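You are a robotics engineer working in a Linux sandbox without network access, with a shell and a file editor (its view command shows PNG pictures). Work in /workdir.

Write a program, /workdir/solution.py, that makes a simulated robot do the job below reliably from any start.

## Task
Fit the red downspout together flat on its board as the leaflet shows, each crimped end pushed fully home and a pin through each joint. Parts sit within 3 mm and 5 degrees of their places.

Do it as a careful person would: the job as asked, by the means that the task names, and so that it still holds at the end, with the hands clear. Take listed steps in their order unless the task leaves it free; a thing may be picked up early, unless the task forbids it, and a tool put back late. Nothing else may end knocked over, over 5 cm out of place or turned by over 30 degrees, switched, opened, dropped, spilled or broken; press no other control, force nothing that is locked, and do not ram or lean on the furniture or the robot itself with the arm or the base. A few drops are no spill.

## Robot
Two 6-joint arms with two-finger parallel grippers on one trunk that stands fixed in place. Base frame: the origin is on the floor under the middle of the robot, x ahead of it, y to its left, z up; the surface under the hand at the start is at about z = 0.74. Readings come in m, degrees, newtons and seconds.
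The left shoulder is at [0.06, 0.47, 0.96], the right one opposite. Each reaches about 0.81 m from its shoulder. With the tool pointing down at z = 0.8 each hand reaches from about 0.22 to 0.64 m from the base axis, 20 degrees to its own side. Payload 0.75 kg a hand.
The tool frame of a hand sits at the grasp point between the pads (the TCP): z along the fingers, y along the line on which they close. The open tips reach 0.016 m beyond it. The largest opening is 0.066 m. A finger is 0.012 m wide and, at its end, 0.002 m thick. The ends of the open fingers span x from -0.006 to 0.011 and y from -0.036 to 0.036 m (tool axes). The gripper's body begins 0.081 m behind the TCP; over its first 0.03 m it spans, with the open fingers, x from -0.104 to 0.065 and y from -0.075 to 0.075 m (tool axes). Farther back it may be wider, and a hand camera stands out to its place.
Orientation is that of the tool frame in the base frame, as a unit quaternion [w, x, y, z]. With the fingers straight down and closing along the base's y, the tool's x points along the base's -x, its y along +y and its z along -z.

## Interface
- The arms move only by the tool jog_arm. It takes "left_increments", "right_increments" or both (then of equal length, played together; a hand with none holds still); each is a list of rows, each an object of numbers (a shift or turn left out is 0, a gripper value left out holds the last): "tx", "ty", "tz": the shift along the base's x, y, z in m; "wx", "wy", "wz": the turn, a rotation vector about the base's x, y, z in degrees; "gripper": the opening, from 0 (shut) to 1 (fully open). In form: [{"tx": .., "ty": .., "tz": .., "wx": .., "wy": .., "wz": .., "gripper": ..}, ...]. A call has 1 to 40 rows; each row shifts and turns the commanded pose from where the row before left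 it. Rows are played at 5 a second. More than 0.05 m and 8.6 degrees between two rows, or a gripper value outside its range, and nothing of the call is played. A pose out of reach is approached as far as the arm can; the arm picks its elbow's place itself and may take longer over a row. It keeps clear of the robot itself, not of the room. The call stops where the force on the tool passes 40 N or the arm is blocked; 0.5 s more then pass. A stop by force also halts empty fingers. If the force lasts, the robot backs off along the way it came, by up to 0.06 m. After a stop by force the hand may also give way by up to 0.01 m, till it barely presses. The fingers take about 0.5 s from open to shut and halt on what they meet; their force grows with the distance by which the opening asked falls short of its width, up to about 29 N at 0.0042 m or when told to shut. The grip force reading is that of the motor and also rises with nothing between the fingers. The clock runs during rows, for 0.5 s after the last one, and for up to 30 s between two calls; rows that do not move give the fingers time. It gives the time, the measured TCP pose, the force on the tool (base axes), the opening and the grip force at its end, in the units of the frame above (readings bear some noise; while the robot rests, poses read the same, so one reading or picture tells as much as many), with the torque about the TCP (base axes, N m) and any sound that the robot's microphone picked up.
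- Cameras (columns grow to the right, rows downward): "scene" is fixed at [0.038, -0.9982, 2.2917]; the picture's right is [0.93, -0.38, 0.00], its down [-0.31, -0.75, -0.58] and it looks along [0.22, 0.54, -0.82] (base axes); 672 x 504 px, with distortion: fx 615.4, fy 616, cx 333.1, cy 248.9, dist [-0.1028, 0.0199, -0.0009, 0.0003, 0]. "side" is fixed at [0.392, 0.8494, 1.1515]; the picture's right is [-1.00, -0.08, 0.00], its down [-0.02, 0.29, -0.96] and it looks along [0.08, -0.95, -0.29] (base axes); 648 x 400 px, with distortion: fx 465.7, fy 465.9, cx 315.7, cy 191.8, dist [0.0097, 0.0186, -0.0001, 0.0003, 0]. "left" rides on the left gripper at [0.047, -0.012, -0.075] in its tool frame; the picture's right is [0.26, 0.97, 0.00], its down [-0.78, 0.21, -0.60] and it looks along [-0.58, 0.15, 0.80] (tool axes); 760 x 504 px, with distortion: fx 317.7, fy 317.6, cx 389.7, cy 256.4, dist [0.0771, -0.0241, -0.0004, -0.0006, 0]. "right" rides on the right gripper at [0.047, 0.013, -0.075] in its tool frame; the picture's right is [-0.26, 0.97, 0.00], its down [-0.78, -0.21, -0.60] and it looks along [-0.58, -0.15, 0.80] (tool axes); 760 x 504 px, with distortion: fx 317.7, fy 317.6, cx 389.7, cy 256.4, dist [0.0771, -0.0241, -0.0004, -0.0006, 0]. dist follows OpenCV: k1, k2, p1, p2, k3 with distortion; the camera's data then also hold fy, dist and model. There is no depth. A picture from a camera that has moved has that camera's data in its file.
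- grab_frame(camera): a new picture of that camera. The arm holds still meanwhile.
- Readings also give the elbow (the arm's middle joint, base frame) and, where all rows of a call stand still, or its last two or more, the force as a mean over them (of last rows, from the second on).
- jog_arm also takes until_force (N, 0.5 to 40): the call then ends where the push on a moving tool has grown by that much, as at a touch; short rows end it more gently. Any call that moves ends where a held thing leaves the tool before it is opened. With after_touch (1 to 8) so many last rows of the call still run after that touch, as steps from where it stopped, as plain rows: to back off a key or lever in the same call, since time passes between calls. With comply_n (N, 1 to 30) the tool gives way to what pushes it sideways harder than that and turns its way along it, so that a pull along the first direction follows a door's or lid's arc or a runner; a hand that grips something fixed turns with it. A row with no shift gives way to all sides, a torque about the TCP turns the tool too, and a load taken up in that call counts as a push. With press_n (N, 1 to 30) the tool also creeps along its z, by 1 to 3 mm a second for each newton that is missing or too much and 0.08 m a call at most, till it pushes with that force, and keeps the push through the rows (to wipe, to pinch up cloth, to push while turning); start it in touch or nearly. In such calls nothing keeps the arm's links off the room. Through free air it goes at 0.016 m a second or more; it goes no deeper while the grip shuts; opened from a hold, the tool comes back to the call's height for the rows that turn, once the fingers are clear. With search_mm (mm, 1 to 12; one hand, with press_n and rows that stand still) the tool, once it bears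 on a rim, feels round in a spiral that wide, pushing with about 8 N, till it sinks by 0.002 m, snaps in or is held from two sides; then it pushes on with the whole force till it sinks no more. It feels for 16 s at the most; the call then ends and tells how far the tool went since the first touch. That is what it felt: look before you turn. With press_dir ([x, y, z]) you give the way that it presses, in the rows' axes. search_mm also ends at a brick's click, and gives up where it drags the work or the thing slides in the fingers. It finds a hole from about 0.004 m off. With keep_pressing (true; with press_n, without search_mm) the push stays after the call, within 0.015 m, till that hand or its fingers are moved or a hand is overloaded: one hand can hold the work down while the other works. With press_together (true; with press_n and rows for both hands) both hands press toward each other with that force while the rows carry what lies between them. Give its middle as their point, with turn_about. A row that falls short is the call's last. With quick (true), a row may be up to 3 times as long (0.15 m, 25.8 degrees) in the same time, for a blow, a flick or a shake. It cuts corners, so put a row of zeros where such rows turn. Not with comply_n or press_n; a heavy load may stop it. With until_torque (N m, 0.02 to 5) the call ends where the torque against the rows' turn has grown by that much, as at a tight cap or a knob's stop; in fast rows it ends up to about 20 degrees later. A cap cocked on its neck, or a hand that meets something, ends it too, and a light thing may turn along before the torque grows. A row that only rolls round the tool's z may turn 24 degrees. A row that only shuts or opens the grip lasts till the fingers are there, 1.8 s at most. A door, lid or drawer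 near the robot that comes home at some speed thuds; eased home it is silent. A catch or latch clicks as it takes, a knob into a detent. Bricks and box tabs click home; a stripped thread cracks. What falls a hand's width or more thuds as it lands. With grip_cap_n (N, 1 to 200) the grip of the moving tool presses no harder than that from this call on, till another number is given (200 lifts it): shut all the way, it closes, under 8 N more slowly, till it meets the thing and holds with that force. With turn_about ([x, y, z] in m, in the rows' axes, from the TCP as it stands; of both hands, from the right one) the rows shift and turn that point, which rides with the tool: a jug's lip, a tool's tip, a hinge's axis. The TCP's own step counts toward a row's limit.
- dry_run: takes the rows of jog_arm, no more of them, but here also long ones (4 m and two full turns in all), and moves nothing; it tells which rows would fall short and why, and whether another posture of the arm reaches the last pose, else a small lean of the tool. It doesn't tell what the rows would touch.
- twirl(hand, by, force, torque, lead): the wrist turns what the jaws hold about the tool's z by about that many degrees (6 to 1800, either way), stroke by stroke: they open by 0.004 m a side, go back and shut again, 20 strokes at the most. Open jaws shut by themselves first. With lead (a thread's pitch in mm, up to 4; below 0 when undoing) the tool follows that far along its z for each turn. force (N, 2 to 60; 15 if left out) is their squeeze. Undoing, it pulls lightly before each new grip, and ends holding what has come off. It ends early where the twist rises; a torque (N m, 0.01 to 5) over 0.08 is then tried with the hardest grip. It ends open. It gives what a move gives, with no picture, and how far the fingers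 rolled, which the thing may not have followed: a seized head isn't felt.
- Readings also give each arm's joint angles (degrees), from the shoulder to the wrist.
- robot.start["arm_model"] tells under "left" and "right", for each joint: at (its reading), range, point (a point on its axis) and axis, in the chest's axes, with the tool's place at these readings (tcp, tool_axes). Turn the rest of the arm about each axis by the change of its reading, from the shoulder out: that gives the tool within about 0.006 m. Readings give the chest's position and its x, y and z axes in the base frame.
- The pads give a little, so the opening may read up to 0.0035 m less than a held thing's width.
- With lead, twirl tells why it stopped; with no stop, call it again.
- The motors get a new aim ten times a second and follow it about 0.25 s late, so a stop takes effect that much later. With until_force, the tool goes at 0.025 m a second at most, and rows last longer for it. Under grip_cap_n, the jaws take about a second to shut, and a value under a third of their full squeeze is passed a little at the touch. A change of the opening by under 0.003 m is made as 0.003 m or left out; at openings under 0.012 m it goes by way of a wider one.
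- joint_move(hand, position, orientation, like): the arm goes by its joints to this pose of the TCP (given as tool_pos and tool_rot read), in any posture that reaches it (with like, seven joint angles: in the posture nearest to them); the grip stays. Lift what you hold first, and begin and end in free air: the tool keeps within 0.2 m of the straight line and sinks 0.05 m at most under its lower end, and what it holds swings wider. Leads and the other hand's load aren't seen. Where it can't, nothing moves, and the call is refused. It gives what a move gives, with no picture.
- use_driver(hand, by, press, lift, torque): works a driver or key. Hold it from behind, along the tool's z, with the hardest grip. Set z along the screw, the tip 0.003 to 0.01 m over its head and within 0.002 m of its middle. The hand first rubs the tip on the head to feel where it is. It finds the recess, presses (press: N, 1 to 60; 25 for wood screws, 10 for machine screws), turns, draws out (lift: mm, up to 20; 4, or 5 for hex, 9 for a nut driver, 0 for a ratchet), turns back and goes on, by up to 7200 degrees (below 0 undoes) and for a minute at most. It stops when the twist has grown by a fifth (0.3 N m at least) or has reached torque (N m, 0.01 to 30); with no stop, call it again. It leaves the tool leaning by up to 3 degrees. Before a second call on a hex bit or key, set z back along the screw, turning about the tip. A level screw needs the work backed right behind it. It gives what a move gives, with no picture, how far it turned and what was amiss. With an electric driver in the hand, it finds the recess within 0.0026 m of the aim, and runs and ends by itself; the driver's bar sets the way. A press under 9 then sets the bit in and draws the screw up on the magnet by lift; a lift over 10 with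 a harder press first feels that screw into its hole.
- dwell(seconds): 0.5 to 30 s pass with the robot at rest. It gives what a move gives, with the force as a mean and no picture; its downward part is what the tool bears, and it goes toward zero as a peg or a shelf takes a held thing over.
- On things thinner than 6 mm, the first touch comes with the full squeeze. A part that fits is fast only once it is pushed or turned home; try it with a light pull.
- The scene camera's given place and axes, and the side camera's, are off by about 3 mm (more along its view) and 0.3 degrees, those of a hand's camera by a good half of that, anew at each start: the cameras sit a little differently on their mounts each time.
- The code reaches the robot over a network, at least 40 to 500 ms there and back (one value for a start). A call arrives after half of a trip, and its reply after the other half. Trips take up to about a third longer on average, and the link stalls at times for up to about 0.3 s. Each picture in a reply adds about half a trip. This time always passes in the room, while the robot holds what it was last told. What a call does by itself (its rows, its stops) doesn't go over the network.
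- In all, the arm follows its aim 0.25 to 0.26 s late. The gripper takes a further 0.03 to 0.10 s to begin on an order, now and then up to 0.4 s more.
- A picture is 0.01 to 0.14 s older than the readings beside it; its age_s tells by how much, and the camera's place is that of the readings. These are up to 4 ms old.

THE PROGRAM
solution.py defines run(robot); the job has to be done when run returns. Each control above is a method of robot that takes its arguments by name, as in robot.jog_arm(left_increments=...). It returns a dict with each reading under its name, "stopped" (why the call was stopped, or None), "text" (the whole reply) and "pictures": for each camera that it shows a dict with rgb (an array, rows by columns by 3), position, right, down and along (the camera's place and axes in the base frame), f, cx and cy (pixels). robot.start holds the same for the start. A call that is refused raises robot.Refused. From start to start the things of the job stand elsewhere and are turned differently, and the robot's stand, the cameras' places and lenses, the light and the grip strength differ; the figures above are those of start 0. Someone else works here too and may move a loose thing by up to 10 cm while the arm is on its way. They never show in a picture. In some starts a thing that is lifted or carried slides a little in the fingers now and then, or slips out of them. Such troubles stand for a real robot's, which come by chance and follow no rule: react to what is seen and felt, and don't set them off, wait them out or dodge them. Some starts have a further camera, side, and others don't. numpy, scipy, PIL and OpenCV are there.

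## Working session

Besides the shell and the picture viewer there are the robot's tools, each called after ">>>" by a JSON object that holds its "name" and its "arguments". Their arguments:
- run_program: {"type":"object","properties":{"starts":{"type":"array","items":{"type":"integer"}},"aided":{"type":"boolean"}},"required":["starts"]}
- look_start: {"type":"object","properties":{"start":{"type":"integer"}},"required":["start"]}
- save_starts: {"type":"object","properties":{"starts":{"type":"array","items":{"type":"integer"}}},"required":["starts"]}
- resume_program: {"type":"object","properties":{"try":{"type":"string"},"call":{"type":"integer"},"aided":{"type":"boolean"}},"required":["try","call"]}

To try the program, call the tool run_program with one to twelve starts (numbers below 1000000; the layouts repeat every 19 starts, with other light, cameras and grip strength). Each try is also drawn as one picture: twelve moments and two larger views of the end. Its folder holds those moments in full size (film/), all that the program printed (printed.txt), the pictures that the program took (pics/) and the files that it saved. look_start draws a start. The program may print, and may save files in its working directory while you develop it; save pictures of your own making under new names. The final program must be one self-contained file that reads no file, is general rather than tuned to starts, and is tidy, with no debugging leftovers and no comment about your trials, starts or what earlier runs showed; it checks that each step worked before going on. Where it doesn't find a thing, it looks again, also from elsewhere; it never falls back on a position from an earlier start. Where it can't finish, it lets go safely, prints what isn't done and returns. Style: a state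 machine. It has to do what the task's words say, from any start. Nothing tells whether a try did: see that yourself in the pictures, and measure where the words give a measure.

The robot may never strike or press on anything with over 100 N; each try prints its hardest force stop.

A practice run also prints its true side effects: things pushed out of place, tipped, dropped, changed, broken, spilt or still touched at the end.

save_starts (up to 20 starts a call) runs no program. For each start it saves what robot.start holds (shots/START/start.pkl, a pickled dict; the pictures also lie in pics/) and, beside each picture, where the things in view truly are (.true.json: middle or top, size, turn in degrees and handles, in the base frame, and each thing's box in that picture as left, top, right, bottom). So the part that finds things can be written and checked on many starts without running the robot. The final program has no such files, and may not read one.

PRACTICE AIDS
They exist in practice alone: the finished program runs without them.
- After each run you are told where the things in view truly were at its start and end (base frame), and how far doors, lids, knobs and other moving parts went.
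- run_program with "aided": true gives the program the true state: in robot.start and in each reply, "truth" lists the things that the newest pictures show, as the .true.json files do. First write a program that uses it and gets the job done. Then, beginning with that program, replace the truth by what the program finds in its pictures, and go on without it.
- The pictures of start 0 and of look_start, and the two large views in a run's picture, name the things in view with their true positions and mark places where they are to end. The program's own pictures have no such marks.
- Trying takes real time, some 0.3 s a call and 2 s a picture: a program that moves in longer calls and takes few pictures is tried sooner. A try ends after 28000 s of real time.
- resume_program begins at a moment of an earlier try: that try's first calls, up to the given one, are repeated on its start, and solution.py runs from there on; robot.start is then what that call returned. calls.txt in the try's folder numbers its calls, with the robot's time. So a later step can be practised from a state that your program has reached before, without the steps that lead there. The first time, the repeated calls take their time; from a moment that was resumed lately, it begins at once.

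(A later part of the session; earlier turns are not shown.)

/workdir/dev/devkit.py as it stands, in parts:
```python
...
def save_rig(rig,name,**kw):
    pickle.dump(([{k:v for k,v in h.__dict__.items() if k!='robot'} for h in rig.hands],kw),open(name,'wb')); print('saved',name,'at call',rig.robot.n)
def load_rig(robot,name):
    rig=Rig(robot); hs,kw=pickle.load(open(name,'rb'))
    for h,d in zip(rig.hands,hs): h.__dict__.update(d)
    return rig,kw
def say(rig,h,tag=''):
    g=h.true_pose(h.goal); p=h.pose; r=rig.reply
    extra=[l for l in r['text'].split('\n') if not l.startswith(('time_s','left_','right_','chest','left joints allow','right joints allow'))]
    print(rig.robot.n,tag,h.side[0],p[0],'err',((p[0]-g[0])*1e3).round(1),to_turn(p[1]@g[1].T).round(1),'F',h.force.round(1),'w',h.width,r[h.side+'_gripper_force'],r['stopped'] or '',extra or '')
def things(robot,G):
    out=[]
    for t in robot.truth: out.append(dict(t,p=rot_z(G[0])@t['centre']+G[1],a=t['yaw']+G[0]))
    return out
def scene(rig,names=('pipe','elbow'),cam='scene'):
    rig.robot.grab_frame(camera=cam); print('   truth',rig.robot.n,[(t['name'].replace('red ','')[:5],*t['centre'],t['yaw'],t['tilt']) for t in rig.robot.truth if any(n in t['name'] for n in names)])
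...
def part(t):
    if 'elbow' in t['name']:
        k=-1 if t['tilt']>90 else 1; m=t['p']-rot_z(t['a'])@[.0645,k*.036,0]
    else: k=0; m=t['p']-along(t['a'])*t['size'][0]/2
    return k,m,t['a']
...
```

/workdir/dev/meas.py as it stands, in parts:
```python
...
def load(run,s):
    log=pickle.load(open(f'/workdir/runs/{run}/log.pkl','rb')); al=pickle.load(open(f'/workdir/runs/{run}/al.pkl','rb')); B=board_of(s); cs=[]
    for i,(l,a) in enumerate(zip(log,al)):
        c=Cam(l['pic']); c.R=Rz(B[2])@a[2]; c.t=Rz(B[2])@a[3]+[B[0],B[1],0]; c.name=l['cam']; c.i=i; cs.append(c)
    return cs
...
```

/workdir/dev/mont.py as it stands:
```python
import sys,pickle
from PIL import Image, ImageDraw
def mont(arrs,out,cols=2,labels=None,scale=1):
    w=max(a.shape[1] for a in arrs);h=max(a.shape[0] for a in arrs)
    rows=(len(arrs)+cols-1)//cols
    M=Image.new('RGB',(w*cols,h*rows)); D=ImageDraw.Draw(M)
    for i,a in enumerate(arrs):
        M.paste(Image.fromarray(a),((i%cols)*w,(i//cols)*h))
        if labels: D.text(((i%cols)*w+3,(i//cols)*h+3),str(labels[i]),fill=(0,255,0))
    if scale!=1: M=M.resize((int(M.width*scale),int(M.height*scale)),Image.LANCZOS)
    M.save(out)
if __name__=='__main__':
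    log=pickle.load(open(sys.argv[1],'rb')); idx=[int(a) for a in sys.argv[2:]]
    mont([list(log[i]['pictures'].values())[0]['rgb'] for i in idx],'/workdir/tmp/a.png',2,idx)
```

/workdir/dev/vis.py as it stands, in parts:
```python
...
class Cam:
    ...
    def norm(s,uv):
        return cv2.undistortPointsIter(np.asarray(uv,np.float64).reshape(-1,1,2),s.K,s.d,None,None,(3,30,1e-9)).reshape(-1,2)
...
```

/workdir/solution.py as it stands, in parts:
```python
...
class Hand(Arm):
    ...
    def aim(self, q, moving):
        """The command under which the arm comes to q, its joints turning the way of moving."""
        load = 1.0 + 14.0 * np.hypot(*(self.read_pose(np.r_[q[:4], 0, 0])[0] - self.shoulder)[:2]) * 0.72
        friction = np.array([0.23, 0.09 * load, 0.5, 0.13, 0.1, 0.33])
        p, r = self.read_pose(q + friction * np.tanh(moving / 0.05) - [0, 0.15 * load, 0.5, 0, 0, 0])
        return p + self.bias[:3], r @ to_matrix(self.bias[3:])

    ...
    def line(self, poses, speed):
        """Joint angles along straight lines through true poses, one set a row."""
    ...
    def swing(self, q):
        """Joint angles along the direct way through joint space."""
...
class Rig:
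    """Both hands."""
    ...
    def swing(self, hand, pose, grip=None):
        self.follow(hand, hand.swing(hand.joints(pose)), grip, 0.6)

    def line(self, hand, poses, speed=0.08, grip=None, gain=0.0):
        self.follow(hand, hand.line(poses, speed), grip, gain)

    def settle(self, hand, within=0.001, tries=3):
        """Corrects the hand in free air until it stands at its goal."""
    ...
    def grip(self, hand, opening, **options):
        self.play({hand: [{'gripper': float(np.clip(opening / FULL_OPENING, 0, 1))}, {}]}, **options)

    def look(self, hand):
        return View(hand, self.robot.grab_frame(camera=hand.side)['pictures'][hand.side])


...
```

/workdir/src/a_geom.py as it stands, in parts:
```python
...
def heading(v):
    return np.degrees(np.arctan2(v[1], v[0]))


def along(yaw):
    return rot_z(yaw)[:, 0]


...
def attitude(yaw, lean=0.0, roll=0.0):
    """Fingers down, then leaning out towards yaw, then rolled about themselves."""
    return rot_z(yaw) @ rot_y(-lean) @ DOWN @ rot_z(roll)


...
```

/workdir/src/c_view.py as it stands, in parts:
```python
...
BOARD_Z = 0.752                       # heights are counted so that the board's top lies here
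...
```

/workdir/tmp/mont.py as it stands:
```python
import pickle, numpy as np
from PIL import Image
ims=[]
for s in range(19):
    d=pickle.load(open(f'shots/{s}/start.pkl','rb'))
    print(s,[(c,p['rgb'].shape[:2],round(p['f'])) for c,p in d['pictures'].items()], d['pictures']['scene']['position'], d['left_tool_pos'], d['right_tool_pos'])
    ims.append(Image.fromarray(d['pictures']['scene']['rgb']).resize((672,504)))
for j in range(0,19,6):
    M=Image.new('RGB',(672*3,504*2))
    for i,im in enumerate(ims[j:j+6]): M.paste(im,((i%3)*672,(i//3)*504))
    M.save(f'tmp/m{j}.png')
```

```bash
cd /workdir; cat src/d_hand.py; cat dev/mk.sh dev/devkit.py dev/lib.py dev/x6.py dev/x1.py
```

```text
# ---------------------------------------------------------------- moving the hands

FULL_OPENING = 0.066
ROW_KEYS = ('tx', 'ty', 'tz', 'wx', 'wy', 'wz')
JOINT_LOW = np.array([-150, -90, 26, -135, 10, -168])
JOINT_HIGH = np.array([150, 67, 168, 135, 122, 168])
STIFFNESS = np.array([45.0, 265.0, 227.0, 10.4, 37.0, 10.4])    # of the joints, N m a radian


class Trouble(Exception):
    """A step did not work out."""


class Hand(Arm):
    """An arm with its servo: the soft joints are led through their friction and the rest is learnt as a bias."""

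    def __init__(self, side, robot):
        super().__init__(side)
        self.robot = robot
        self.note(robot.start)
        self.command = self.read_pose(self.q)
        self.goal = self.q
        self.bias = np.zeros(6)

    def note(self, reply):
        q = np.array(reply[self.side + '_joint angles'], float)[[0, 1, 3, 4, 5, 6]]
        q[[0, 3, 5]] *= -self.sign
        finer = self.read_joints((np.array(reply[self.side + '_tool_pos']), self.read_pose(q)[1]))
        self.q = q if finer is None or np.abs(finer - q).max() > 0.5 else finer
        self.width = reply[self.side + '_width']
        self.force = np.array(reply.get(self.side + '_mean force', reply[self.side + '_force']))

    @property
    def pose(self):
        return self.true_pose(self.q)

    def reaches(self, pose, margin=0.0):
        q = self.joints(pose)
        return q is not None and (q > JOINT_LOW + margin).all() and (q < JOINT_HIGH - margin).all()

    def aim(self, q, moving):
        """The command under which the arm comes to q, its joints turning the way of moving."""
        load = 1.0 + 14.0 * np.hypot(*(self.read_pose(np.r_[q[:4], 0, 0])[0] - self.shoulder)[:2]) * 0.72
        friction = np.array([0.23, 0.09 * load, 0.5, 0.13, 0.1, 0.33])
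        p, r = self.read_pose(q + friction * np.tanh(moving / 0.05) - [0, 0.15 * load, 0.5, 0, 0, 0])
        return p + self.bias[:3], r @ to_matrix(self.bias[3:])

    def rows(self, path, grip, relax=True):
        """Rows along a path of joint angles; at its end the joints are left in the middle of their play."""
        steps = np.diff([self.goal] + path, axis=0)
        aims = [self.aim(q, step) for q, step in zip(path, steps)]
        aims += [aims[-1]] * 2 + [self.aim(path[-1], np.zeros(6)) if relax else aims[-1]]
        rows = []
        for aim in aims:
            shift, turn = aim[0] - self.command[0], to_turn(aim[1] @ self.command[1].T)
            count = 1 + int(max(np.linalg.norm(shift) / 0.049, np.linalg.norm(turn) / 8.5))
            row = dict(zip(ROW_KEYS, map(float, np.r_[shift, turn] / count)))
            rows += [row if grip is None else dict(row, gripper=float(grip))] * count
            self.command = aim
        self.goal = path[-1]
        return rows

    def line(self, poses, speed):
        """Joint angles along straight lines through true poses, one set a row."""
        path, last = [], self.true_pose(self.goal)
        for pose in poses:
            far = max(np.linalg.norm(pose[0] - last[0]), np.linalg.norm(to_turn(pose[1] @ last[1].T)) * 0.003)
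            count = 1 + int(far / speed * 5)
            path += [self.joints(blend(last, pose, (k + 1) / count)) for k in range(count)]
            last = pose
        if any(q is None for q in path):
            raise Trouble(f'the {self.side} hand cannot follow a straight line there')
        return path

    def swing(self, q):
        """Joint angles along the direct way through joint space."""
        start = self.goal
        ends = self.read_pose(start), self.read_pose(q)
        far = max(np.linalg.norm(ends[1][0] - ends[0][0]) / 0.04, np.abs(q - start).max() / 7)
        count = 2 + int(far * 1.15)
        ease = np.linspace(0, 1, count + 1)[1:]
        return [start + (q - start) * t for t in ease - np.sin(2 * np.pi * ease) / 25]

    def strain(self, force, point):
        """How far the joints must be led for the hand to bear with this force on this point."""
        p, r = self.pose
        arm = r.T @ (point - p)
        moved = [self.true_pose(self.q + nudge) for nudge in np.eye(6) * 0.01]
        torque = np.array([(p2 + r2 @ arm - point) @ force for p2, r2 in moved]) / np.radians(0.01)
        return np.degrees(torque / STIFFNESS)

    def learn(self, gain):
        """Takes what the tool still misses its goal by, in free air, into the bias."""
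        goal, now = self.read_pose(self.goal), self.read_pose(self.q)
        self.bias += gain * np.r_[goal[0] - now[0], to_turn(now[1].T @ goal[1])]

    def miss(self):
        goal, now = self.read_pose(self.goal), self.read_pose(self.q)
        return np.linalg.norm(goal[0] - now[0]), np.linalg.norm(to_turn(now[1].T @ goal[1]))


class Rig:
    """Both hands."""

    def __init__(self, robot):
        self.robot = robot
        self.hands = [Hand(side, robot) for side in SIDES]
        self.left, self.right = self.hands

    def play(self, rows, **options):
        """Plays each hand's rows. Returns why the robot stopped, or None."""
        count = max(len(r) for r in rows.values())
        for first in range(0, count, 40):
            part = {h.side + '_increments': (r + [{}] * count)[first:min(first + 40, count)] for h, r in rows.items()}
            reply = self.robot.jog_arm(**part, **options)
            self.reply = reply
            for hand in self.hands:
                hand.note(reply)
            if reply['stopped']:
                for hand in rows:
                    hand.goal, hand.command = hand.q, hand.aim(hand.q, np.zeros(6))
                return reply['stopped']
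        return None

    def follow(self, hand, path, grip=None, gain=0.0, **options):
        stopped = self.play({hand: hand.rows(path, grip)}, **options)
        if stopped:
            raise Trouble(f'the {hand.side} hand was stopped: {stopped}')
        hand.learn(gain)

    def swing(self, hand, pose, grip=None):
        self.follow(hand, hand.swing(hand.joints(pose)), grip, 0.6)

    def line(self, hand, poses, speed=0.08, grip=None, gain=0.0):
        self.follow(hand, hand.line(poses, speed), grip, gain)

    def settle(self, hand, within=0.001, tries=3):
        """Corrects the hand in free air until it stands at its goal."""
        for _ in range(tries):
            far, turned = hand.miss()
            if far < within and turned < 0.8:
                return
            hand.learn(0.8)
            goal, hand.goal = hand.goal, hand.q
            self.follow(hand, [goal])

    def grip(self, hand, opening, **options):
        self.play({hand: [{'gripper': float(np.clip(opening / FULL_OPENING, 0, 1))}, {}]}, **options)

    def look(self, hand):
        return View(hand, self.robot.grab_frame(camera=hand.side)['pictures'][hand.side])


# Poses for the first look round, given for the left hand: x, y, z, yaw, lean, roll.
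SURVEY = [(0.34, 0.42, 1.06, 0, 0, 0), (0.50, 0.44, 1.04, 0, 0, 0), (0.55, 0.28, 0.95, -60, 22, 35),
          (0.48, 0.16, 1.04, -20, 5, 20), (0.34, 0.14, 1.06, -20, 0, 20), (0.32, 0.16, 0.93, -45, 35, 0),
          (0.44, 0.04, 0.94, -48, 12, -70), (0.46, 0.10, 0.93, 10, 18, 100), (0.50, 0.22, 0.94, -30, -18, 0)]
PARK = (0.28, 0.52, 1.05, 0, 0, 0)


def own_pose(hand, x, y, z, yaw, lean, roll):
    """A pose given for the left hand, mirrored for the right one."""
    return np.array([x, y * hand.sign, z]), attitude(yaw * hand.sign, lean, roll * hand.sign)


#!/bin/bash
cd /workdir; cat src/[a-y]_*.py dev/devkit.py "$@" > solution.py; python -m py_compile solution.py
import pickle,os,sys,time
np.set_printoptions(precision=4,suppress=True,linewidth=200)
class Spy:
    """counts calls, keeps replies"""
    def __init__(s,robot): s._r=robot; s.start=robot.start; s.Refused=robot.Refused; s.n=0; s.truth=robot.start.get('truth'); s.log=[]
    def __getattr__(s,k):
        f=getattr(s._r,k)
        def g(**kw):
            r=f(**kw); s.n+=1
            if r.get('truth'): s.truth=r['truth']
            s.log.append((s.n,k,kw,{a:b for a,b in r.items() if a!='pictures'})); s.last=r
            return r
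        return g
def anchor(views,board):
    """my world <- true world, by the dev map"""
    sys.path.insert(0,'/workdir/dev'); import grain,__main__; __main__.Map=grain.Map
    m=pickle.load(open('/workdir/dev/map.pkl','rb')); B=(board['centre'][0],board['centre'][1],board['yaw']+90); out=[]
    for v in views:
        c=grain.Cam(dict(rgb=v.rgb,f=v.lens[0,0],fy=v.lens[1,1],cx=v.lens[0,2],cy=v.lens[1,2],dist=v.dist,position=v.place,right=v.axes[:,0],down=v.axes[:,1],along=v.axes[:,2]))
        grain.to_board(c,B); ncc,_=m.search(c,yaws=(-1.5,0,1.5),tilts=(0,),rng=10)
        if ncc<.7: continue
        R=rot_z(B[2])@c.R; t=rot_z(B[2])@c.t+[B[0],B[1],0]; D=v.axes@R.T; o=np.r_[B[:2],.752]
        out.append(np.r_[heading(D[:,0]),(v.place+D@(o-t))[:2]])
    a=np.median(out,0); return a[0],np.r_[a[1:],0]-rot_z(a[0])@[B[0],B[1],0]
def save_rig(rig,name,**kw):
    pickle.dump(([{k:v for k,v in h.__dict__.items() if k!='robot'} for h in rig.hands],kw),open(name,'wb')); print('saved',name,'at call',rig.robot.n)
def load_rig(robot,name):
    rig=Rig(robot); hs,kw=pickle.load(open(name,'rb'))
    for h,d in zip(rig.hands,hs): h.__dict__.update(d)
    return rig,kw
def say(rig,h,tag=''):
    g=h.true_pose(h.goal); p=h.pose; r=rig.reply
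    extra=[l for l in r['text'].split('\n') if not l.startswith(('time_s','left_','right_','chest','left joints allow','right joints allow'))]
    print(rig.robot.n,tag,h.side[0],p[0],'err',((p[0]-g[0])*1e3).round(1),to_turn(p[1]@g[1].T).round(1),'F',h.force.round(1),'w',h.width,r[h.side+'_gripper_force'],r['stopped'] or '',extra or '')
def things(robot,G):
    out=[]
    for t in robot.truth: out.append(dict(t,p=rot_z(G[0])@t['centre']+G[1],a=t['yaw']+G[0]))
    return out
def scene(rig,names=('pipe','elbow'),cam='scene'):
    rig.robot.grab_frame(camera=cam); print('   truth',rig.robot.n,[(t['name'].replace('red ','')[:5],*t['centre'],t['yaw'],t['tilt']) for t in rig.robot.truth if any(n in t['name'] for n in names)])
def centre_line(kind,s):
    """point and heading at arc length s"""
    if kind==0 or s<.04: return np.array([s,0,0]),0
    a=min(np.degrees((s-.04)/.055),75); e=max(0,s-.04-np.radians(75)*.055)
    return np.array([.04+.055*np.sin(np.radians(a)),kind*.055*(1-np.cos(np.radians(a))),0])+e*along(kind*a),kind*a
def part(t):
    if 'elbow' in t['name']:
        k=-1 if t['tilt']>90 else 1; m=t['p']-rot_z(t['a'])@[.0645,k*.036,0]
    else: k=0; m=t['p']-along(t['a'])*t['size'][0]/2
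    return k,m,t['a']
EL=.04+np.radians(75)*.055+.025
def run(robot):
    robot=Spy(robot)
    try: main(robot)
    finally: pickle.dump(robot.log,open('log.pkl','wb'))
import glob,pickle,json,sys,time
exec(''.join(open(f).read() for f in sorted(glob.glob('/workdir/src/[a-y]_*.py'))))
np.set_printoptions(precision=4,suppress=True,linewidth=200)
sys.path.insert(0,'/workdir/dev')
from mont import mont
from PIL import Image
exec(open('/workdir/dev/devkit.py').read())
def arms_of(f):
    hs,kw=pickle.load(open(f,'rb')); arms={}
    for d in hs: a=Arm(d['side']); a.errors=d['errors']; arms[d['side']]=a
    return arms,kw
def pic(f):
    j=json.load(open(f[:-4]+'.json')); j['rgb']=np.array(Image.open(f).convert('RGB')); j['position']=np.array(j['position']); return j
def views_of(run,arms):
    return {f.split('/')[-1][:-4]:View(arms[f.split('_')[-1][:-4]],pic(f)) for f in sorted(glob.glob(f'/workdir/runs/{run}/pics/*.png')) if f.split('_')[-1][:-4] in arms}
def show(v,k=2,g=.75): return (255*(cv2.resize(v.rgb,None,fx=k,fy=k,interpolation=cv2.INTER_CUBIC)/255.)**g).astype(np.uint8)
def draw(im,v,P,col=(0,255,255),k=2,r=1):
    for u in v.project(np.array(P).reshape(-1,3)):
        if abs(u).max()<5000: cv2.circle(im,(int(u[0]*k+(k-1)/2+.5),int(u[1]*k+(k-1)/2+.5)),r,col,-1)
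def main(robot):
    rig,kw=load_rig(robot,'/workdir/runs/015_start0/rig.pkl'); robot.truth=kw['truth']; G=kw['G']; T=things(robot,G)
    L=part([t for t in T if 'long' in t['name']][0]); h=rig.left; u=along(L[2]); hole=L[1]+u*.015+[0,0,.04]
    def near(p): return min([t for t in things(robot,G) if 'pin' in t['name']],key=lambda t:np.linalg.norm(t['p'][:2]-p[:2]))
    def tr(p):
        robot.grab_frame(camera='scene'); t=near(p); print('    pin',t['p'],t['yaw'],t['tilt'],[(*t['centre'],t['yaw'],t['tilt']) for t in robot.truth if 'long' in t['name'] or ('elbow' in t['name'] and abs(t['centre'][1])<.2)]); return t
    def grasp(c,yaw,phi,z=0):
        R=attitude(yaw,phi,180); corners=np.array([R@[x,0,.016] for x in(-.003,.009)]); k=corners[:,2].argmin()
        return np.r_[c[:2],BOARD_Z+z]-along(yaw)*(.005-.005*k)-corners[k],R
    def pick(t,phi):
        a=(t['p'],t['a']+90,phi)
        rig.swing(h,grasp(*a,.12),.45); rig.line(h,[grasp(*a,.02)],gain=.7); rig.settle(h); say(rig,h); rig.look(h)
        rig.line(h,[grasp(*a,.0)],.03); say(rig,h,'down'); rig.grip(h,0); say(rig,h,'grip'); rig.look(h); return h.pose
    t=near(np.array([.473,.046])); pick(t,-12); rig.line(h,[grasp(t['p'],t['a']+90,-12,.12)]); tr(t['p'])
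    c=np.array([.49,.24,0]); rig.swing(h,grasp(c,-140,-12,.12)); rig.line(h,[grasp(c,-140,-12,.01)],gain=.7); rig.line(h,[grasp(c,-140,-12,0)],.03); say(rig,h); tr(c)
    rig.grip(h,.025); tr(c); rig.line(h,[grasp(c,-140,-12,.12)]); t=tr(c); robot.dwell(seconds=3); t=tr(c)
    save_rig(rig,'rig.pkl',G=G,truth=robot.truth)
def run(robot):
    robot=Spy(robot); rig=Rig(robot); views=[]; board=[t for t in robot.truth if 'board' in t['name']][0]
    for h in rig.hands: rig.swing(h,own_pose(h,*PARK)); say(rig,h)
    for h in rig.hands:
        for s in SURVEY:
            rig.swing(h,own_pose(h,*s)); say(rig,h); views.append(rig.look(h))
        rig.swing(h,own_pose(h,*PARK))
    t0=time.time(); ag=calibrate(rig.hands,views); print(time.time()-t0,ag.sum(1),ag[:9,9:].sum())
    for a in rig.hands: print(a.errors[:6].round(2),(a.errors[6:9]*1e3).round(1),a.errors[9:11].round(2),(a.errors[11:14]*1e3).round(1),a.errors[14:].round(2))
    G=anchor(views,board); print(G)
    scene(rig)
    save_rig(rig,'rig.pkl',G=G,truth=robot.truth,poses=[(v.place,v.axes) for v in views])
    h=rig.left
    for p in ([.45,.2,.9],[.45,.2,.86],[.5,.15,.86],[.4,.3,.88]):
        rig.line(h,[(np.array(p),attitude(-30,15))]); say(rig,h,'line')
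        for i in range(3): rig.settle(h,.0002,1); say(rig,h,'  settle')
    pickle.dump(robot.log,open('log.pkl','wb'))
```

View /workdir/start0/pics/000_scene.png

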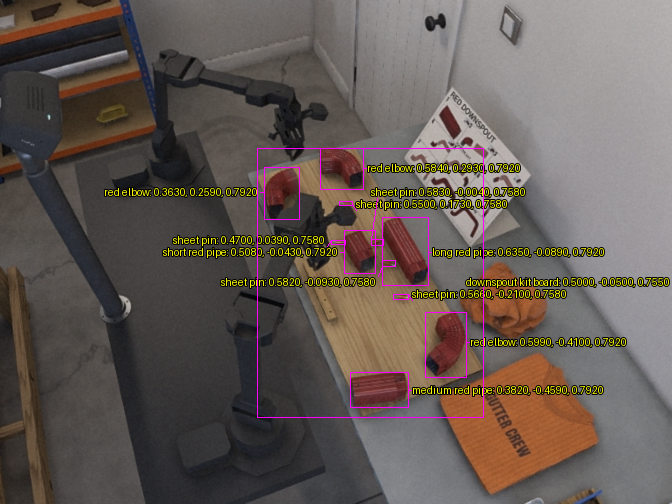

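>>> {"name": "resume_program", "arguments": {"try": "015_start0", "call": 95, "aided": true}}

```text
start 0: the program crashed; ended at 207 s after 3 calls; force stops 1, the hardest at 40 N; side effects: spout offset is still touched; picture: runs/016_start0/film.png
truly, at the start (base frame, m): red elbow middle [0.363, 0.259, 0.792], turned -176.0 degrees; short red pipe middle [0.508, -0.043, 0.792], turned -88.0 degrees; red elbow middle [0.584, 0.293, 0.792], turned -15.0 degrees; long red pipe middle [0.635, -0.089, 0.792], turned -90.0 degrees; red elbow middle [0.599, -0.41, 0.792], turned -90.0 degrees; medium red pipe middle [0.382, -0.459, 0.792], turned -14.0 degrees; sheet pin middle [0.55, 0.173, 0.758], turned 60.0 degrees; sheet pin middle [0.582, -0.093, 0.758], turned -135.0 degrees; sheet pin middle [0.566, -0.21, 0.758], turned 57.0 degrees; sheet pin middle [0.583, -0.004, 0.758], turned -89.0 degrees; sheet pin middle [0.47, 0.039, 0.758], turned 66.0 degrees; downspout kit board middle [0.5, -0.05, 0.755], turned -90.0 degrees
truly, at the end (base frame, m): red elbow middle [0.363, 0.259, 0.792], turned -176.0 degrees; short red pipe middle [0.503, -0.03, 0.806], turned -84.0 degrees; red elbow middle [0.607, 0.052, 0.792], turned -14.0 degrees; long red pipe middle [0.632, -0.088, 0.792], turned -90.0 degrees; red elbow middle [0.599, -0.41, 0.792], turned -90.0 degrees; medium red pipe middle [0.382, -0.459, 0.792], turned -14.0 degrees; sheet pin middle [0.574, 0.215, 0.759], turned 60.0 degrees; sheet pin middle [0.577, -0.098, 0.759], turned -135.0 degrees; sheet pin middle [0.562, -0.216, 0.759], turned 57.0 degrees; sheet pin middle [0.583, -0.011, 0.759], turned -89.0 degrees; sheet pin middle [0.473, 0.046, 0.759], turned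 66.0 degrees; downspout kit board middle [0.5, -0.05, 0.755], turned -90.0 degrees; downspout leaflet middle [0.931, 0.094, 0.873], turned -86.0 degrees
Traceback (most recent call last):
  File "solution.py", line 484, in run
    try: main(robot)
         ~~~~^^^^^^^
  File "solution.py", line 499, in main
    t=near(np.array([.473,.046])); pick(t,-12); rig.line(h,[grasp(t['p'],t['a']+90,-12,.12)]); tr(t['p'])
                                   ~~~~^^^^^^^
  File "solution.py", line 497, in pick
    rig.swing(h,grasp(*a,.12),.45); rig.line(h,[grasp(*a,.02)],gain=.7); rig.settle(h); say(rig,h); rig.look(h)
                                                                         ~~~~~~~~~~^^^
  File "solution.py", line 410, in settle
    self.follow(hand, [goal])
    ~~~~~~~~~~~^^^^^^^^^^^^^^
  File "solution.py", line 393, in follow
    raise Trouble(f'the {hand.side} hand was stopped: {stopped}')
<run_path>.Trouble: the left hand was stopped: stopped in row 5 (left hand): the force on the tool passed its limit at 40 N (the readings are from after the stop); the commanded pose is now the measured one
```

```bash
cd /workdir; cat dev/lg.py dev/pm.py; cat runs/016_start0/printed.txt | head; python dev/lg.py 016_start0 0 5; ls runs/016_start0 runs/016_start0/film
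```

```text
import pickle,sys,numpy as np
log=pickle.load(open(f'/workdir/runs/{sys.argv[1]}/log.pkl','rb')); a=int(sys.argv[2]) if len(sys.argv)>2 else 0; b=int(sys.argv[3]) if len(sys.argv)>3 else 9999
for n,k,kw,r in log:
    if not a<=n<=b: continue
    if k=='grab_frame': print(n,'pic',kw['camera'],[(t['name'][-5:],*t['centre'],t['yaw'],t['tilt']) for t in r.get('truth') or [] if len(sys.argv)>4 and sys.argv[4] in t['name']]); continue
    for h in('left','right'):
        if h+'_increments' in kw or k!='jog_arm': print(n,r['time_s'],h,r[h+'_tool_pos'],r[h+'_force'],r[h+'_width'],r[h+'_gripper_force'],r['stopped'] or '',[l for l in r['text'].split('\n') if 'sound' in l or 'heard' in l] or '')
import sys,glob; sys.path.insert(0,'/workdir/dev')
from mont import mont
import numpy as np
from PIL import Image
run=sys.argv[1]; fs=sorted(glob.glob(f'/workdir/runs/{run}/pics/*.png'))
sel=[f for f in fs if any(f.split('/')[-1].startswith(a) for a in sys.argv[2:])] if len(sys.argv)>2 else fs
mont([(255*(np.array(Image.open(f).convert('RGB'))/255.)**.75).astype(np.uint8) for f in sel],'/workdir/tmp/a.png',2 if len(sel)<=6 else 3,[f.split('/')[-1] for f in sel],1 if len(sel)<=6 else .75)
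Traceback (most recent call last):
  File "solution.py", line 484, in run
    try: main(robot)
         ~~~~^^^^^^^
  File "solution.py", line 499, in main
    t=near(np.array([.473,.046])); pick(t,-12); rig.line(h,[grasp(t['p'],t['a']+90,-12,.12)]); tr(t['p'])
1 201.8 left [0.558, -0.0597, 0.9556] [11.4, -9.5, 0.2] 0.0301 0.2  
2 205.1 left [0.5156, 0.0027, 0.8492] [-4.2, 5.0, 10.7] 0.0298 0.1  
3 206.6 left [0.5063, 0.0305, 0.8525] [8.0, -7.1, 2.5] 0.0298 0.1 stopped in row 5 (left hand): the force on the tool passed its limit at 40 N (the readings are from after the stop); the commanded pose is now the measured one 
runs/016_start0:
calls.txt
film
film.png
log.pkl
pics
printed.txt
solution.py

runs/016_start0/film:
00_168s.png
01_168s.png
02_179s.png
03_179s.png
04_179s.png
05_189s.png
06_189s.png
07_199s.png
08_199s.png
09_199s.png
10_207s.png
11_207s.png
```

View /workdir/runs/016_start0/film.png

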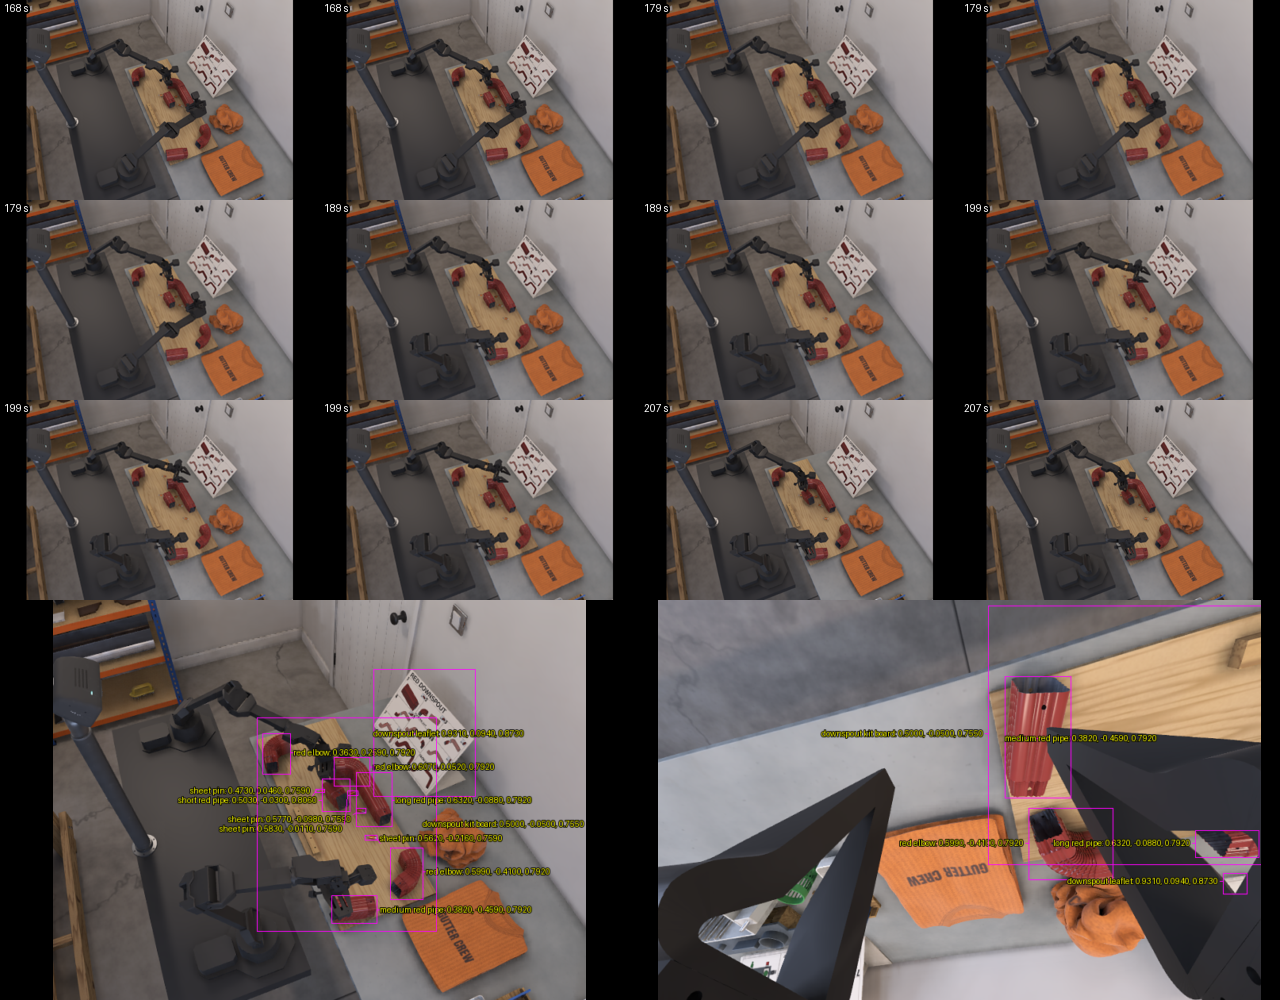

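```bash
cd /workdir; cat >> dev/devkit.py <<'EOF'
def fresh_rig(robot,name):
    rig=Rig(robot); hs,kw=pickle.load(open(name,'rb'))
    for h,d in zip(rig.hands,hs): h.errors=d['errors']; h.command=h.aim(h.q,np.zeros(6))
    return rig,kw
EOF
cat > dev/pinkit.py <<'EOF'
def near(p): return min([t for t in things(robot_,G_) if 'pin' in t['name']],key=lambda t:np.linalg.norm(t['p'][:2]-p[:2]))
def tr(p):
    robot_.grab_frame(camera='scene'); t=near(p); print('    pin',t['p'],t['yaw'],t['tilt'],[(*t['centre'],t['yaw'],t['tilt']) for t in robot_.truth if 'long' in t['name'] or ('elbow' in t['name'] and abs(t['centre'][1])<.2)]); return t
def grasp(c,yaw,phi,z=0,roll=180):
    R=attitude(yaw,phi,roll); corners=np.array([R@[x,0,.016] for x in(-.003,.009)]); k=corners[:,2].argmin()
    return np.r_[c[:2],BOARD_Z+z]-along(yaw)*(.007+.002*np.sign(phi))-corners[k],R
def pick(rig,h,t,phi):
    a=(t['p'],t['a']+90,phi)
    rig.swing(h,grasp(*a,.12),.45); rig.settle(h,.002); rig.line(h,[grasp(*a,.02)],gain=.7); rig.settle(h); say(rig,h); rig.look(h)
    rig.line(h,[grasp(*a,.0)],.03); say(rig,h,'down'); rig.grip(h,0); say(rig,h,'grip'); rig.look(h); return h.pose
EOF
cat > dev/x6.py <<'EOF'
def main(robot):
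    global robot_,G_
    rig,kw=fresh_rig(robot,'/workdir/runs/015_start0/rig.pkl'); robot.truth=kw['truth']; G=kw['G']; robot_,G_=robot,G; h=rig.left
    t=tr(np.array([.574,.215])); pick(rig,h,t,-12); rig.line(h,[grasp(t['p'],t['a']+90,-12,.12)]); tr(t['p'])
    c=np.array([.49,.24,0]); rig.swing(h,grasp(c,-110,0,.12)); rig.line(h,[grasp(c,-110,-12,.01)],gain=.7); rig.line(h,[grasp(c,-110,-12,0)],.03); say(rig,h); tr(c)
    rig.grip(h,.025); tr(c); rig.line(h,[grasp(c,-110,-12,.12)]); t=tr(c); robot.dwell(seconds=3); t=tr(c)
    save_rig(rig,'rig.pkl',G=G,truth=robot.truth)
EOF
dev/mk.sh dev/pinkit.py dev/x6.py; python - <<'EOF'
import pickle
s=pickle.load(open('/workdir/shots/0/start.pkl','rb'))
print(s['arm_model']['left'])
import json,glob
for n in range(19):
    T=[]
    for f in glob.glob(f'/workdir/shots/{n}/pics/*scene.true.json'):
        T=json.load(open(f))
    if n==0: print(T if isinstance(T,dict) and 0 else str(T)[:600])
EOF
```

```text
{'at': [36.58, 11.51, 0.0, 82.99, 0.08, 86.73, 36.45], 'range': [[-175.0, 175.0], [-104.0, 70.0], [0.0, 0.0], [2.0, 178.0], [-175.0, 175.0], [-105.0, 126.0], [-175.0, 175.0]], 'point': [[0.06, 0.47, -0.048], [0.06, 0.47, 0.0], [0.06, 0.47, 0.0], [0.1549, 0.3995, 0.2821], [0.315, 0.2807, 0.2664], [0.3951, 0.2213, 0.2585], [0.3932, 0.2225, 0.1538]], 'axis': [[0.0, 0.0, -1.0], [0.5959, 0.803, 0.0], [0.0, 0.0, 0.0], [0.5959, 0.803, 0.0], [-0.8005, 0.5941, 0.0785], [0.5959, 0.8031, -0.0013], [0.0181, -0.0118, 0.9998]], 'slides': [False, False, False, False, False, False, False], 'tcp': [0.3916, 0.2237, 0.0588], 'tool_axes': [[-0.9998, 0.0013, 0.0173], [0.0015, 0.9999, 0.0117], [-0.0173, 0.0118, -0.9998]]}
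{'time_s': 0.0, 'things': [{'name': 'red elbow', 'centre': [0.363, 0.259, 0.792], 'size': [0.13, 0.129, 0.08], 'yaw': -176.0, 'tilt': 0, 'foot_top_z': [0.752, 0.832], 'box': [264, 167, 299, 219]}, {'name': 'short red pipe', 'centre': [0.508, -0.043, 0.792], 'size': [0.098, 0.057, 0.08], 'yaw': -88.0, 'tilt': 0, 'foot_top_z': [0.752, 0.832], 'box': [344, 230, 375, 273]}, {'name': 'red elbow', 'centre': [0.584, 0.293, 0.792], 'size': [0.13, 0.129, 0.08], 'yaw': -15.0, 'tilt': 180, 'foot_top_z': [0.752, 0.832], 'box': [320, 148, 363, 189]}, {'name': 'long red pipe', 'centre': [0.635, -0.089, 0.79
```

>>> {"name": "resume_program", "arguments": {"try": "015_start0", "call": 95, "aided": true}}

```text
start 0: the program crashed; ended at 200 s after 1 calls; force stops 0; side effects: none; picture: runs/017_start0/film.png
truly, at the start (base frame, m): red elbow middle [0.363, 0.259, 0.792], turned -176.0 degrees; short red pipe middle [0.508, -0.043, 0.792], turned -88.0 degrees; red elbow middle [0.584, 0.293, 0.792], turned -15.0 degrees; long red pipe middle [0.635, -0.089, 0.792], turned -90.0 degrees; red elbow middle [0.599, -0.41, 0.792], turned -90.0 degrees; medium red pipe middle [0.382, -0.459, 0.792], turned -14.0 degrees; sheet pin middle [0.55, 0.173, 0.758], turned 60.0 degrees; sheet pin middle [0.582, -0.093, 0.758], turned -135.0 degrees; sheet pin middle [0.566, -0.21, 0.758], turned 57.0 degrees; sheet pin middle [0.583, -0.004, 0.758], turned -89.0 degrees; sheet pin middle [0.47, 0.039, 0.758], turned 66.0 degrees; downspout kit board middle [0.5, -0.05, 0.755], turned -90.0 degrees
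truly, at the end (base frame, m): red elbow middle [0.363, 0.259, 0.792], turned -176.0 degrees; short red pipe middle [0.508, -0.043, 0.792], turned -88.0 degrees; red elbow middle [0.607, 0.052, 0.792], turned -14.0 degrees; long red pipe middle [0.632, -0.088, 0.792], turned -90.0 degrees; red elbow middle [0.599, -0.41, 0.792], turned -90.0 degrees; medium red pipe middle [0.382, -0.459, 0.792], turned -14.0 degrees; sheet pin middle [0.574, 0.215, 0.759], turned 60.0 degrees; sheet pin middle [0.577, -0.098, 0.759], turned -135.0 degrees; sheet pin middle [0.562, -0.216, 0.759], turned 57.0 degrees; sheet pin middle [0.583, -0.011, 0.759], turned -89.0 degrees; sheet pin middle [0.473, 0.046, 0.759], turned 66.0 degrees; downspout kit board middle [0.5, -0.05, 0.755], turned -90.0 degrees; downspout leaflet middle [0.931, 0.094, 0.873], turned -86.0 degrees; orange crew t-shirt middle [0.833, -0.353, 0.784], its own corners (two of the hem, then the upper outer ends) [[0.927, -0.345, 0.743], [0.823, -0.372, 0.742], [0.914, -0.224, 0.752], [0.902, -0.412, 0.741]], the middle of its top edge [0.723, -0.321, 0.744], 12% lying open
Traceback (most recent call last):
  File "solution.py", line 484, in run
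    try: main(robot)
         ~~~~^^^^^^^
  File "solution.py", line 503, in main
    t=tr(np.array([.574,.215])); pick(rig,h,t,-12); rig.line(h,[grasp(t['p'],t['a']+90,-12,.12)]); tr(t['p'])
  File "solution.py", line 492, in tr
    robot_.grab_frame(camera='scene'); t=near(p); print('    pin',t['p'],t['yaw'],t['tilt'],[(*t['centre'],t['yaw'],t['tilt']) for t in robot_.truth if 'long' in t['name'] or ('elbow' in t['name'] and abs(t['centre'][1])<.2)]); return t
                                         ~~~~^^^
  File "solution.py", line 490, in near
    def near(p): return min([t for t in things(robot_,G_) if 'pin' in t['name']],key=lambda t:np.linalg.norm(t['p'][:2]-p[:2]))
                                        ~~~~~~^^^^^^^^^^^
  File "solution.py", line 467, in things
    for t in robot.truth: out.append(dict(t,p=rot_z(G[0])@t['centre']+G[1],a=t['yaw']+G[0]))
                                                                             ~^^^^^^^
KeyError: 'yaw'
```

```bash
cd /workdir; sed -i "s/a=t\['yaw'\]+G\[0\]/a=t.get('yaw',0)+G[0]/" dev/devkit.py; dev/mk.sh dev/pinkit.py dev/x6.py; python - <<'EOF'
import json,glob
for n in range(19):
    T=json.load(open(glob.glob(f'/workdir/shots/{n}/pics/*scene.true.json')[0]))['things']
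    b=[t for t in T if 'board' in t['name']][0]
    print(n,b['centre'][:2],b['yaw'],[(t['name'].replace('red ','')[:2],round(t['centre'][0]-b['centre'][0],3),round(t['centre'][1]-b['centre'][1],3),int(t['yaw'])) for t in T if 'pipe' in t['name'] or 'elbow' in t['name']], sum('pin' in t['name'] for t in T))
EOF
```

```text
0 [0.5, -0.05] -90.0 [('el', -0.137, 0.309, -176), ('sh', 0.008, 0.007, -88), ('el', 0.084, 0.343, -15), ('lo', 0.135, -0.039, -90), ('el', 0.099, -0.36, -90), ('me', -0.118, -0.409, -14)] 5
1 [0.451, 0.007] -89.0 [('el', -0.109, 0.359, -89), ('sh', -0.067, -0.15, 57), ('el', 0.079, 0.345, -14), ('lo', 0.135, -0.037, -89), ('el', 0.103, -0.359, -89), ('me', -0.092, -0.304, -151)] 5
2 [0.5, 0.1] -90.0 [('el', -0.104, 0.341, 169), ('sh', 0.012, -0.107, 83), ('el', 0.084, 0.343, -15), ('lo', 0.135, -0.039, -90), ('el', 0.099, -0.36, -90), ('me', -0.088, -0.29, -61)] 5
3 [0.503, -0.044] -91.0 [('el', -0.1, 0.361, -91), ('sh', -0.038, 0.185, 160), ('el', 0.087, 0.343, -16), ('lo', 0.134, -0.04, -91), ('el', 0.094, -0.361, -91), ('me', -0.116, -0.266, -172)] 5
4 [0.45, 0.0] -90.0 [('el', -0.131, 0.348, -147), ('sh', 0.072, 0.139, -46), ('el', 0.084, 0.343, -15), ('lo', 0.135, -0.039, -90), ('el', 0.099, -0.36, -90), ('me', -0.075, -0.263, -69)] 5
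5 [0.5, -0.05] -90.0 [('el', -0.116, 0.333, 143), ('sh', -0.008, -0.091, -108), ('el', 0.084, 0.343, -15), ('lo', 0.135, -0.039, -90), ('el', 0.099, -0.36, -90), ('me', -0.046, -0.318, -61)] 5
6 [0.497, 0.111] -90.0 [('el', -0.108, 0.341, -165), ('sh', -0.047, -0.091, -168), ('el', 0.084, 0.344, -15), ('lo', 0.135, -0.039, -90), ('el', 0.099, -0.36, -90), ('me', -0.103, -0.348, -23)] 5
7 [0.45, 0.0] -90.0 [('el', -0.115, 0.324, -146), ('sh', -0.027, 0.067, -36), ('el', 0.084, 0.343, -15), ('lo', 0.135, -0.039, -90), ('el', 0.099, -0.36, -90), ('me', -0.068, -0.315, 96)] 5
8 [0.5, -0.05] -90.0 [('el', -0.093, 0.342, -19), ('sh', -0.039, -0.139, 103), ('el', 0.084, 0.343, -15), ('lo', 0.135, -0.039, -90), ('el', 0.099, -0.36, -90), ('me', -0.142, -0.383, 122)] 5
9 [0.45, 0.0] -90.0 [('el', -0.104, 0.36, -90), ('sh', -0.148, 0.247, -175), ('el', 0.084, 0.343, -15), ('lo', 0.135, -0.039, -90), ('el', 0.099, -0.36, -90), ('me', -0.065, -0.401, 87)] 5
10 [0.5, -0.05] -90.0 [('el', -0.104, 0.36, -90), ('sh', 0.031, 0.035, -29), ('el', 0.084, 0.343, -15), ('lo', 0.135, -0.039, -90), ('el', 0.099, -0.36, -90), ('me', -0.105, -0.352, -100)] 5
11 [0.45, 0.05] -90.0 [('el', -0.104, 0.36, -90), ('sh', -0.104, 0.131, 65), ('el', 0.084, 0.343, -15), ('lo', 0.135, -0.039, -90), ('el', 0.099, -0.36, -90), ('me', -0.058, -0.363, 165)] 5
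12 [0.45, 0.0] -90.0 [('el', -0.104, 0.36, -90), ('sh', -0.037, -0.073, 164), ('el', 0.084, 0.343, -15), ('lo', 0.135, -0.039, -90), ('el', 0.099, -0.36, -90), ('me', -0.073, -0.313, 85)] 5
13 [0.453, 0.006] -89.0 [('el', -0.109, 0.359, -89), ('sh', 0.023, -0.095, 99), ('el', 0.079, 0.344, -14), ('lo', 0.135, -0.037, -89), ('el', 0.103, -0.359, -89), ('me', -0.142, -0.361, -71)] 5
14 [0.5, 0.0] -90.0 [('el', -0.104, 0.36, -90), ('sh', -0.005, 0.046, 171), ('el', 0.084, 0.343, -15), ('lo', 0.135, -0.039, -90), ('el', 0.099, -0.36, -90), ('me', -0.131, -0.365, 8)] 5
15 [0.5, -0.1] -90.0 [('el', -0.104, 0.36, -90), ('sh', -0.015, -0.069, -5), ('el', 0.084, 0.343, -15), ('lo', 0.135, -0.039, -90), ('el', 0.099, -0.36, -90), ('me', -0.048, -0.283, 177)] 5
16 [0.447, 0.055] -90.0 [('el', -0.105, 0.313, -62), ('sh', -0.003, 0.066, -38), ('el', 0.085, 0.343, -15), ('lo', 0.135, -0.039, -90), ('el', 0.097, -0.36, -90), ('me', -0.088, -0.279, -52)] 5
17 [0.452, 0.007] -89.0 [('el', -0.136, 0.326, 36), ('sh', -0.054, -0.132, 48), ('el', 0.077, 0.344, -14), ('lo', 0.136, -0.037, -89), ('el', 0.106, -0.359, -89), ('me', -0.144, -0.29, 70)] 5
18 [0.45, -0.1] -90.0 [('el', -0.111, 0.346, 115), ('sh', 0.006, -0.003, 96), ('el', 0.084, 0.343, -15), ('lo', 0.135, -0.039, -90), ('el', 0.099, -0.36, -90), ('me', -0.073, -0.285, 154)] 5
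```

>>> {"name": "resume_program", "arguments": {"try": "015_start0", "call": 95, "aided": true}}

```text
start 0: the program ran to its end; ended at 238 s after 23 calls; force stops 0; side effects: none; picture: runs/018_start0/film.png
truly, at the start (base frame, m): red elbow middle [0.363, 0.259, 0.792], turned -176.0 degrees; short red pipe middle [0.508, -0.043, 0.792], turned -88.0 degrees; red elbow middle [0.584, 0.293, 0.792], turned -15.0 degrees; long red pipe middle [0.635, -0.089, 0.792], turned -90.0 degrees; red elbow middle [0.599, -0.41, 0.792], turned -90.0 degrees; medium red pipe middle [0.382, -0.459, 0.792], turned -14.0 degrees; sheet pin middle [0.55, 0.173, 0.758], turned 60.0 degrees; sheet pin middle [0.582, -0.093, 0.758], turned -135.0 degrees; sheet pin middle [0.566, -0.21, 0.758], turned 57.0 degrees; sheet pin middle [0.583, -0.004, 0.758], turned -89.0 degrees; sheet pin middle [0.47, 0.039, 0.758], turned 66.0 degrees; downspout kit board middle [0.5, -0.05, 0.755], turned -90.0 degrees
truly, at the end (base frame, m): red elbow middle [0.363, 0.259, 0.792], turned -176.0 degrees; short red pipe middle [0.508, -0.043, 0.792], turned -88.0 degrees; red elbow middle [0.607, 0.052, 0.792], turned -14.0 degrees; long red pipe middle [0.632, -0.088, 0.792], turned -90.0 degrees; red elbow middle [0.599, -0.41, 0.792], turned -90.0 degrees; medium red pipe middle [0.382, -0.459, 0.792], turned -14.0 degrees; sheet pin middle [0.489, 0.24, 0.758], turned 161.0 degrees; sheet pin middle [0.577, -0.098, 0.759], turned -135.0 degrees; sheet pin middle [0.562, -0.216, 0.759], turned 57.0 degrees; sheet pin middle [0.583, -0.011, 0.759], turned -89.0 degrees; sheet pin middle [0.473, 0.046, 0.759], turned 66.0 degrees; downspout kit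 board middle [0.5, -0.05, 0.755], turned -90.0 degrees
    pin [0.5743 0.215  0.759 ] 60.0 90 [(0.607, 0.052, 0.792, -14.0, 180), (0.632, -0.088, 0.792, -90.0, 0)]
7  l [0.5832 0.2096 0.7892] err [-0.2 -0.2 -0.3] [ 0.1 -0.  -0. ] F [-1.   0.9 -0.2] w 0.0301 0.1  
9 down l [0.5826 0.2088 0.7697] err [-0.8 -0.9  0.2] [-0.1  0.2  0. ] F [ 5.4 -3.2 -0.8] w 0.0301 0.0  
10 grip l [0.5823 0.2093 0.7696] err [-1.1 -0.5  0.1] [-0.   0.1 -0. ] F [ 3.4 -1.5 -0.3] w 0.0118 28.6  
    pin [0.5733 0.215  0.875 ] 61.0 90 [(0.607, 0.052, 0.792, -14.0, 180), (0.632, -0.088, 0.792, -90.0, 0)]
16  l [0.4934 0.2493 0.7697] err [-0.2 -0.5  0.2] [0.  0.  0.1] F [ 3.  -2.   0.1] w 0.0118 28.7  
    pin [0.4893 0.24   0.759 ] 160.0 90 [(0.607, 0.052, 0.792, -14.0, 180), (0.632, -0.088, 0.792, -90.0, 0)]
    pin [0.4893 0.24   0.758 ] 161.0 90 [(0.607, 0.052, 0.792, -14.0, 180), (0.632, -0.088, 0.792, -90.0, 0)]
    pin [0.4893 0.24   0.758 ] 161.0 90 [(0.607, 0.052, 0.792, -14.0, 180), (0.632, -0.088, 0.792, -90.0, 0)]
    pin [0.4893 0.24   0.758 ] 161.0 90 [(0.607, 0.052, 0.792, -14.0, 180), (0.632, -0.088, 0.792, -90.0, 0)]
saved rig.pkl at call 23
```

```bash
cd /workdir; cat > dev/x7.py <<'EOF'
def main(robot):
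    global robot_,G_
    rig,kw=load_rig(robot,'/workdir/runs/018_start0/rig.pkl'); robot.truth=kw['truth']; G=kw['G']; robot_,G_=robot,G; h=rig.left
    t=tr(np.array([.49,.24])); L=part([t for t in things(robot,G) if 'long' in t['name']][0]); u=along(L[2]); hole=L[1]+u*.015+[0,0,.04]
    p,R=pick(rig,h,t,35); tip=R.T@(np.r_[t['p'][:2],.7585]+.021*along(t['a']+90)-p); print('tip',tip)
    rig.line(h,[grasp(t['p'],t['a']+90,35,.15)]); tr(t['p']); rig.look(h)
    d=heading(hole-h.shoulder); R=attitude(d,55,0)
    def at(z): return hole+[0,0,z]-R@tip,R
    rig.swing(h,at(.08)); rig.line(h,[at(.02)],gain=.7); rig.settle(h); say(rig,h); rig.look(h); print(hole); tr(hole)
    rig.line(h,[at(.005)],.03); rig.settle(h,.0005); say(rig,h); rig.look(h); tr(hole)
    save_rig(rig,'rig.pkl',G=G,truth=robot.truth,tip=tip,hole=hole,R=R)
    for z in(-.002,-.008,-.015,-.022):
        rig.line(h,[at(z)],.02); say(rig,h,z); rig.look(h); tr(hole)
EOF
dev/mk.sh dev/pinkit.py dev/x7.py
```

```text
(no output)
```

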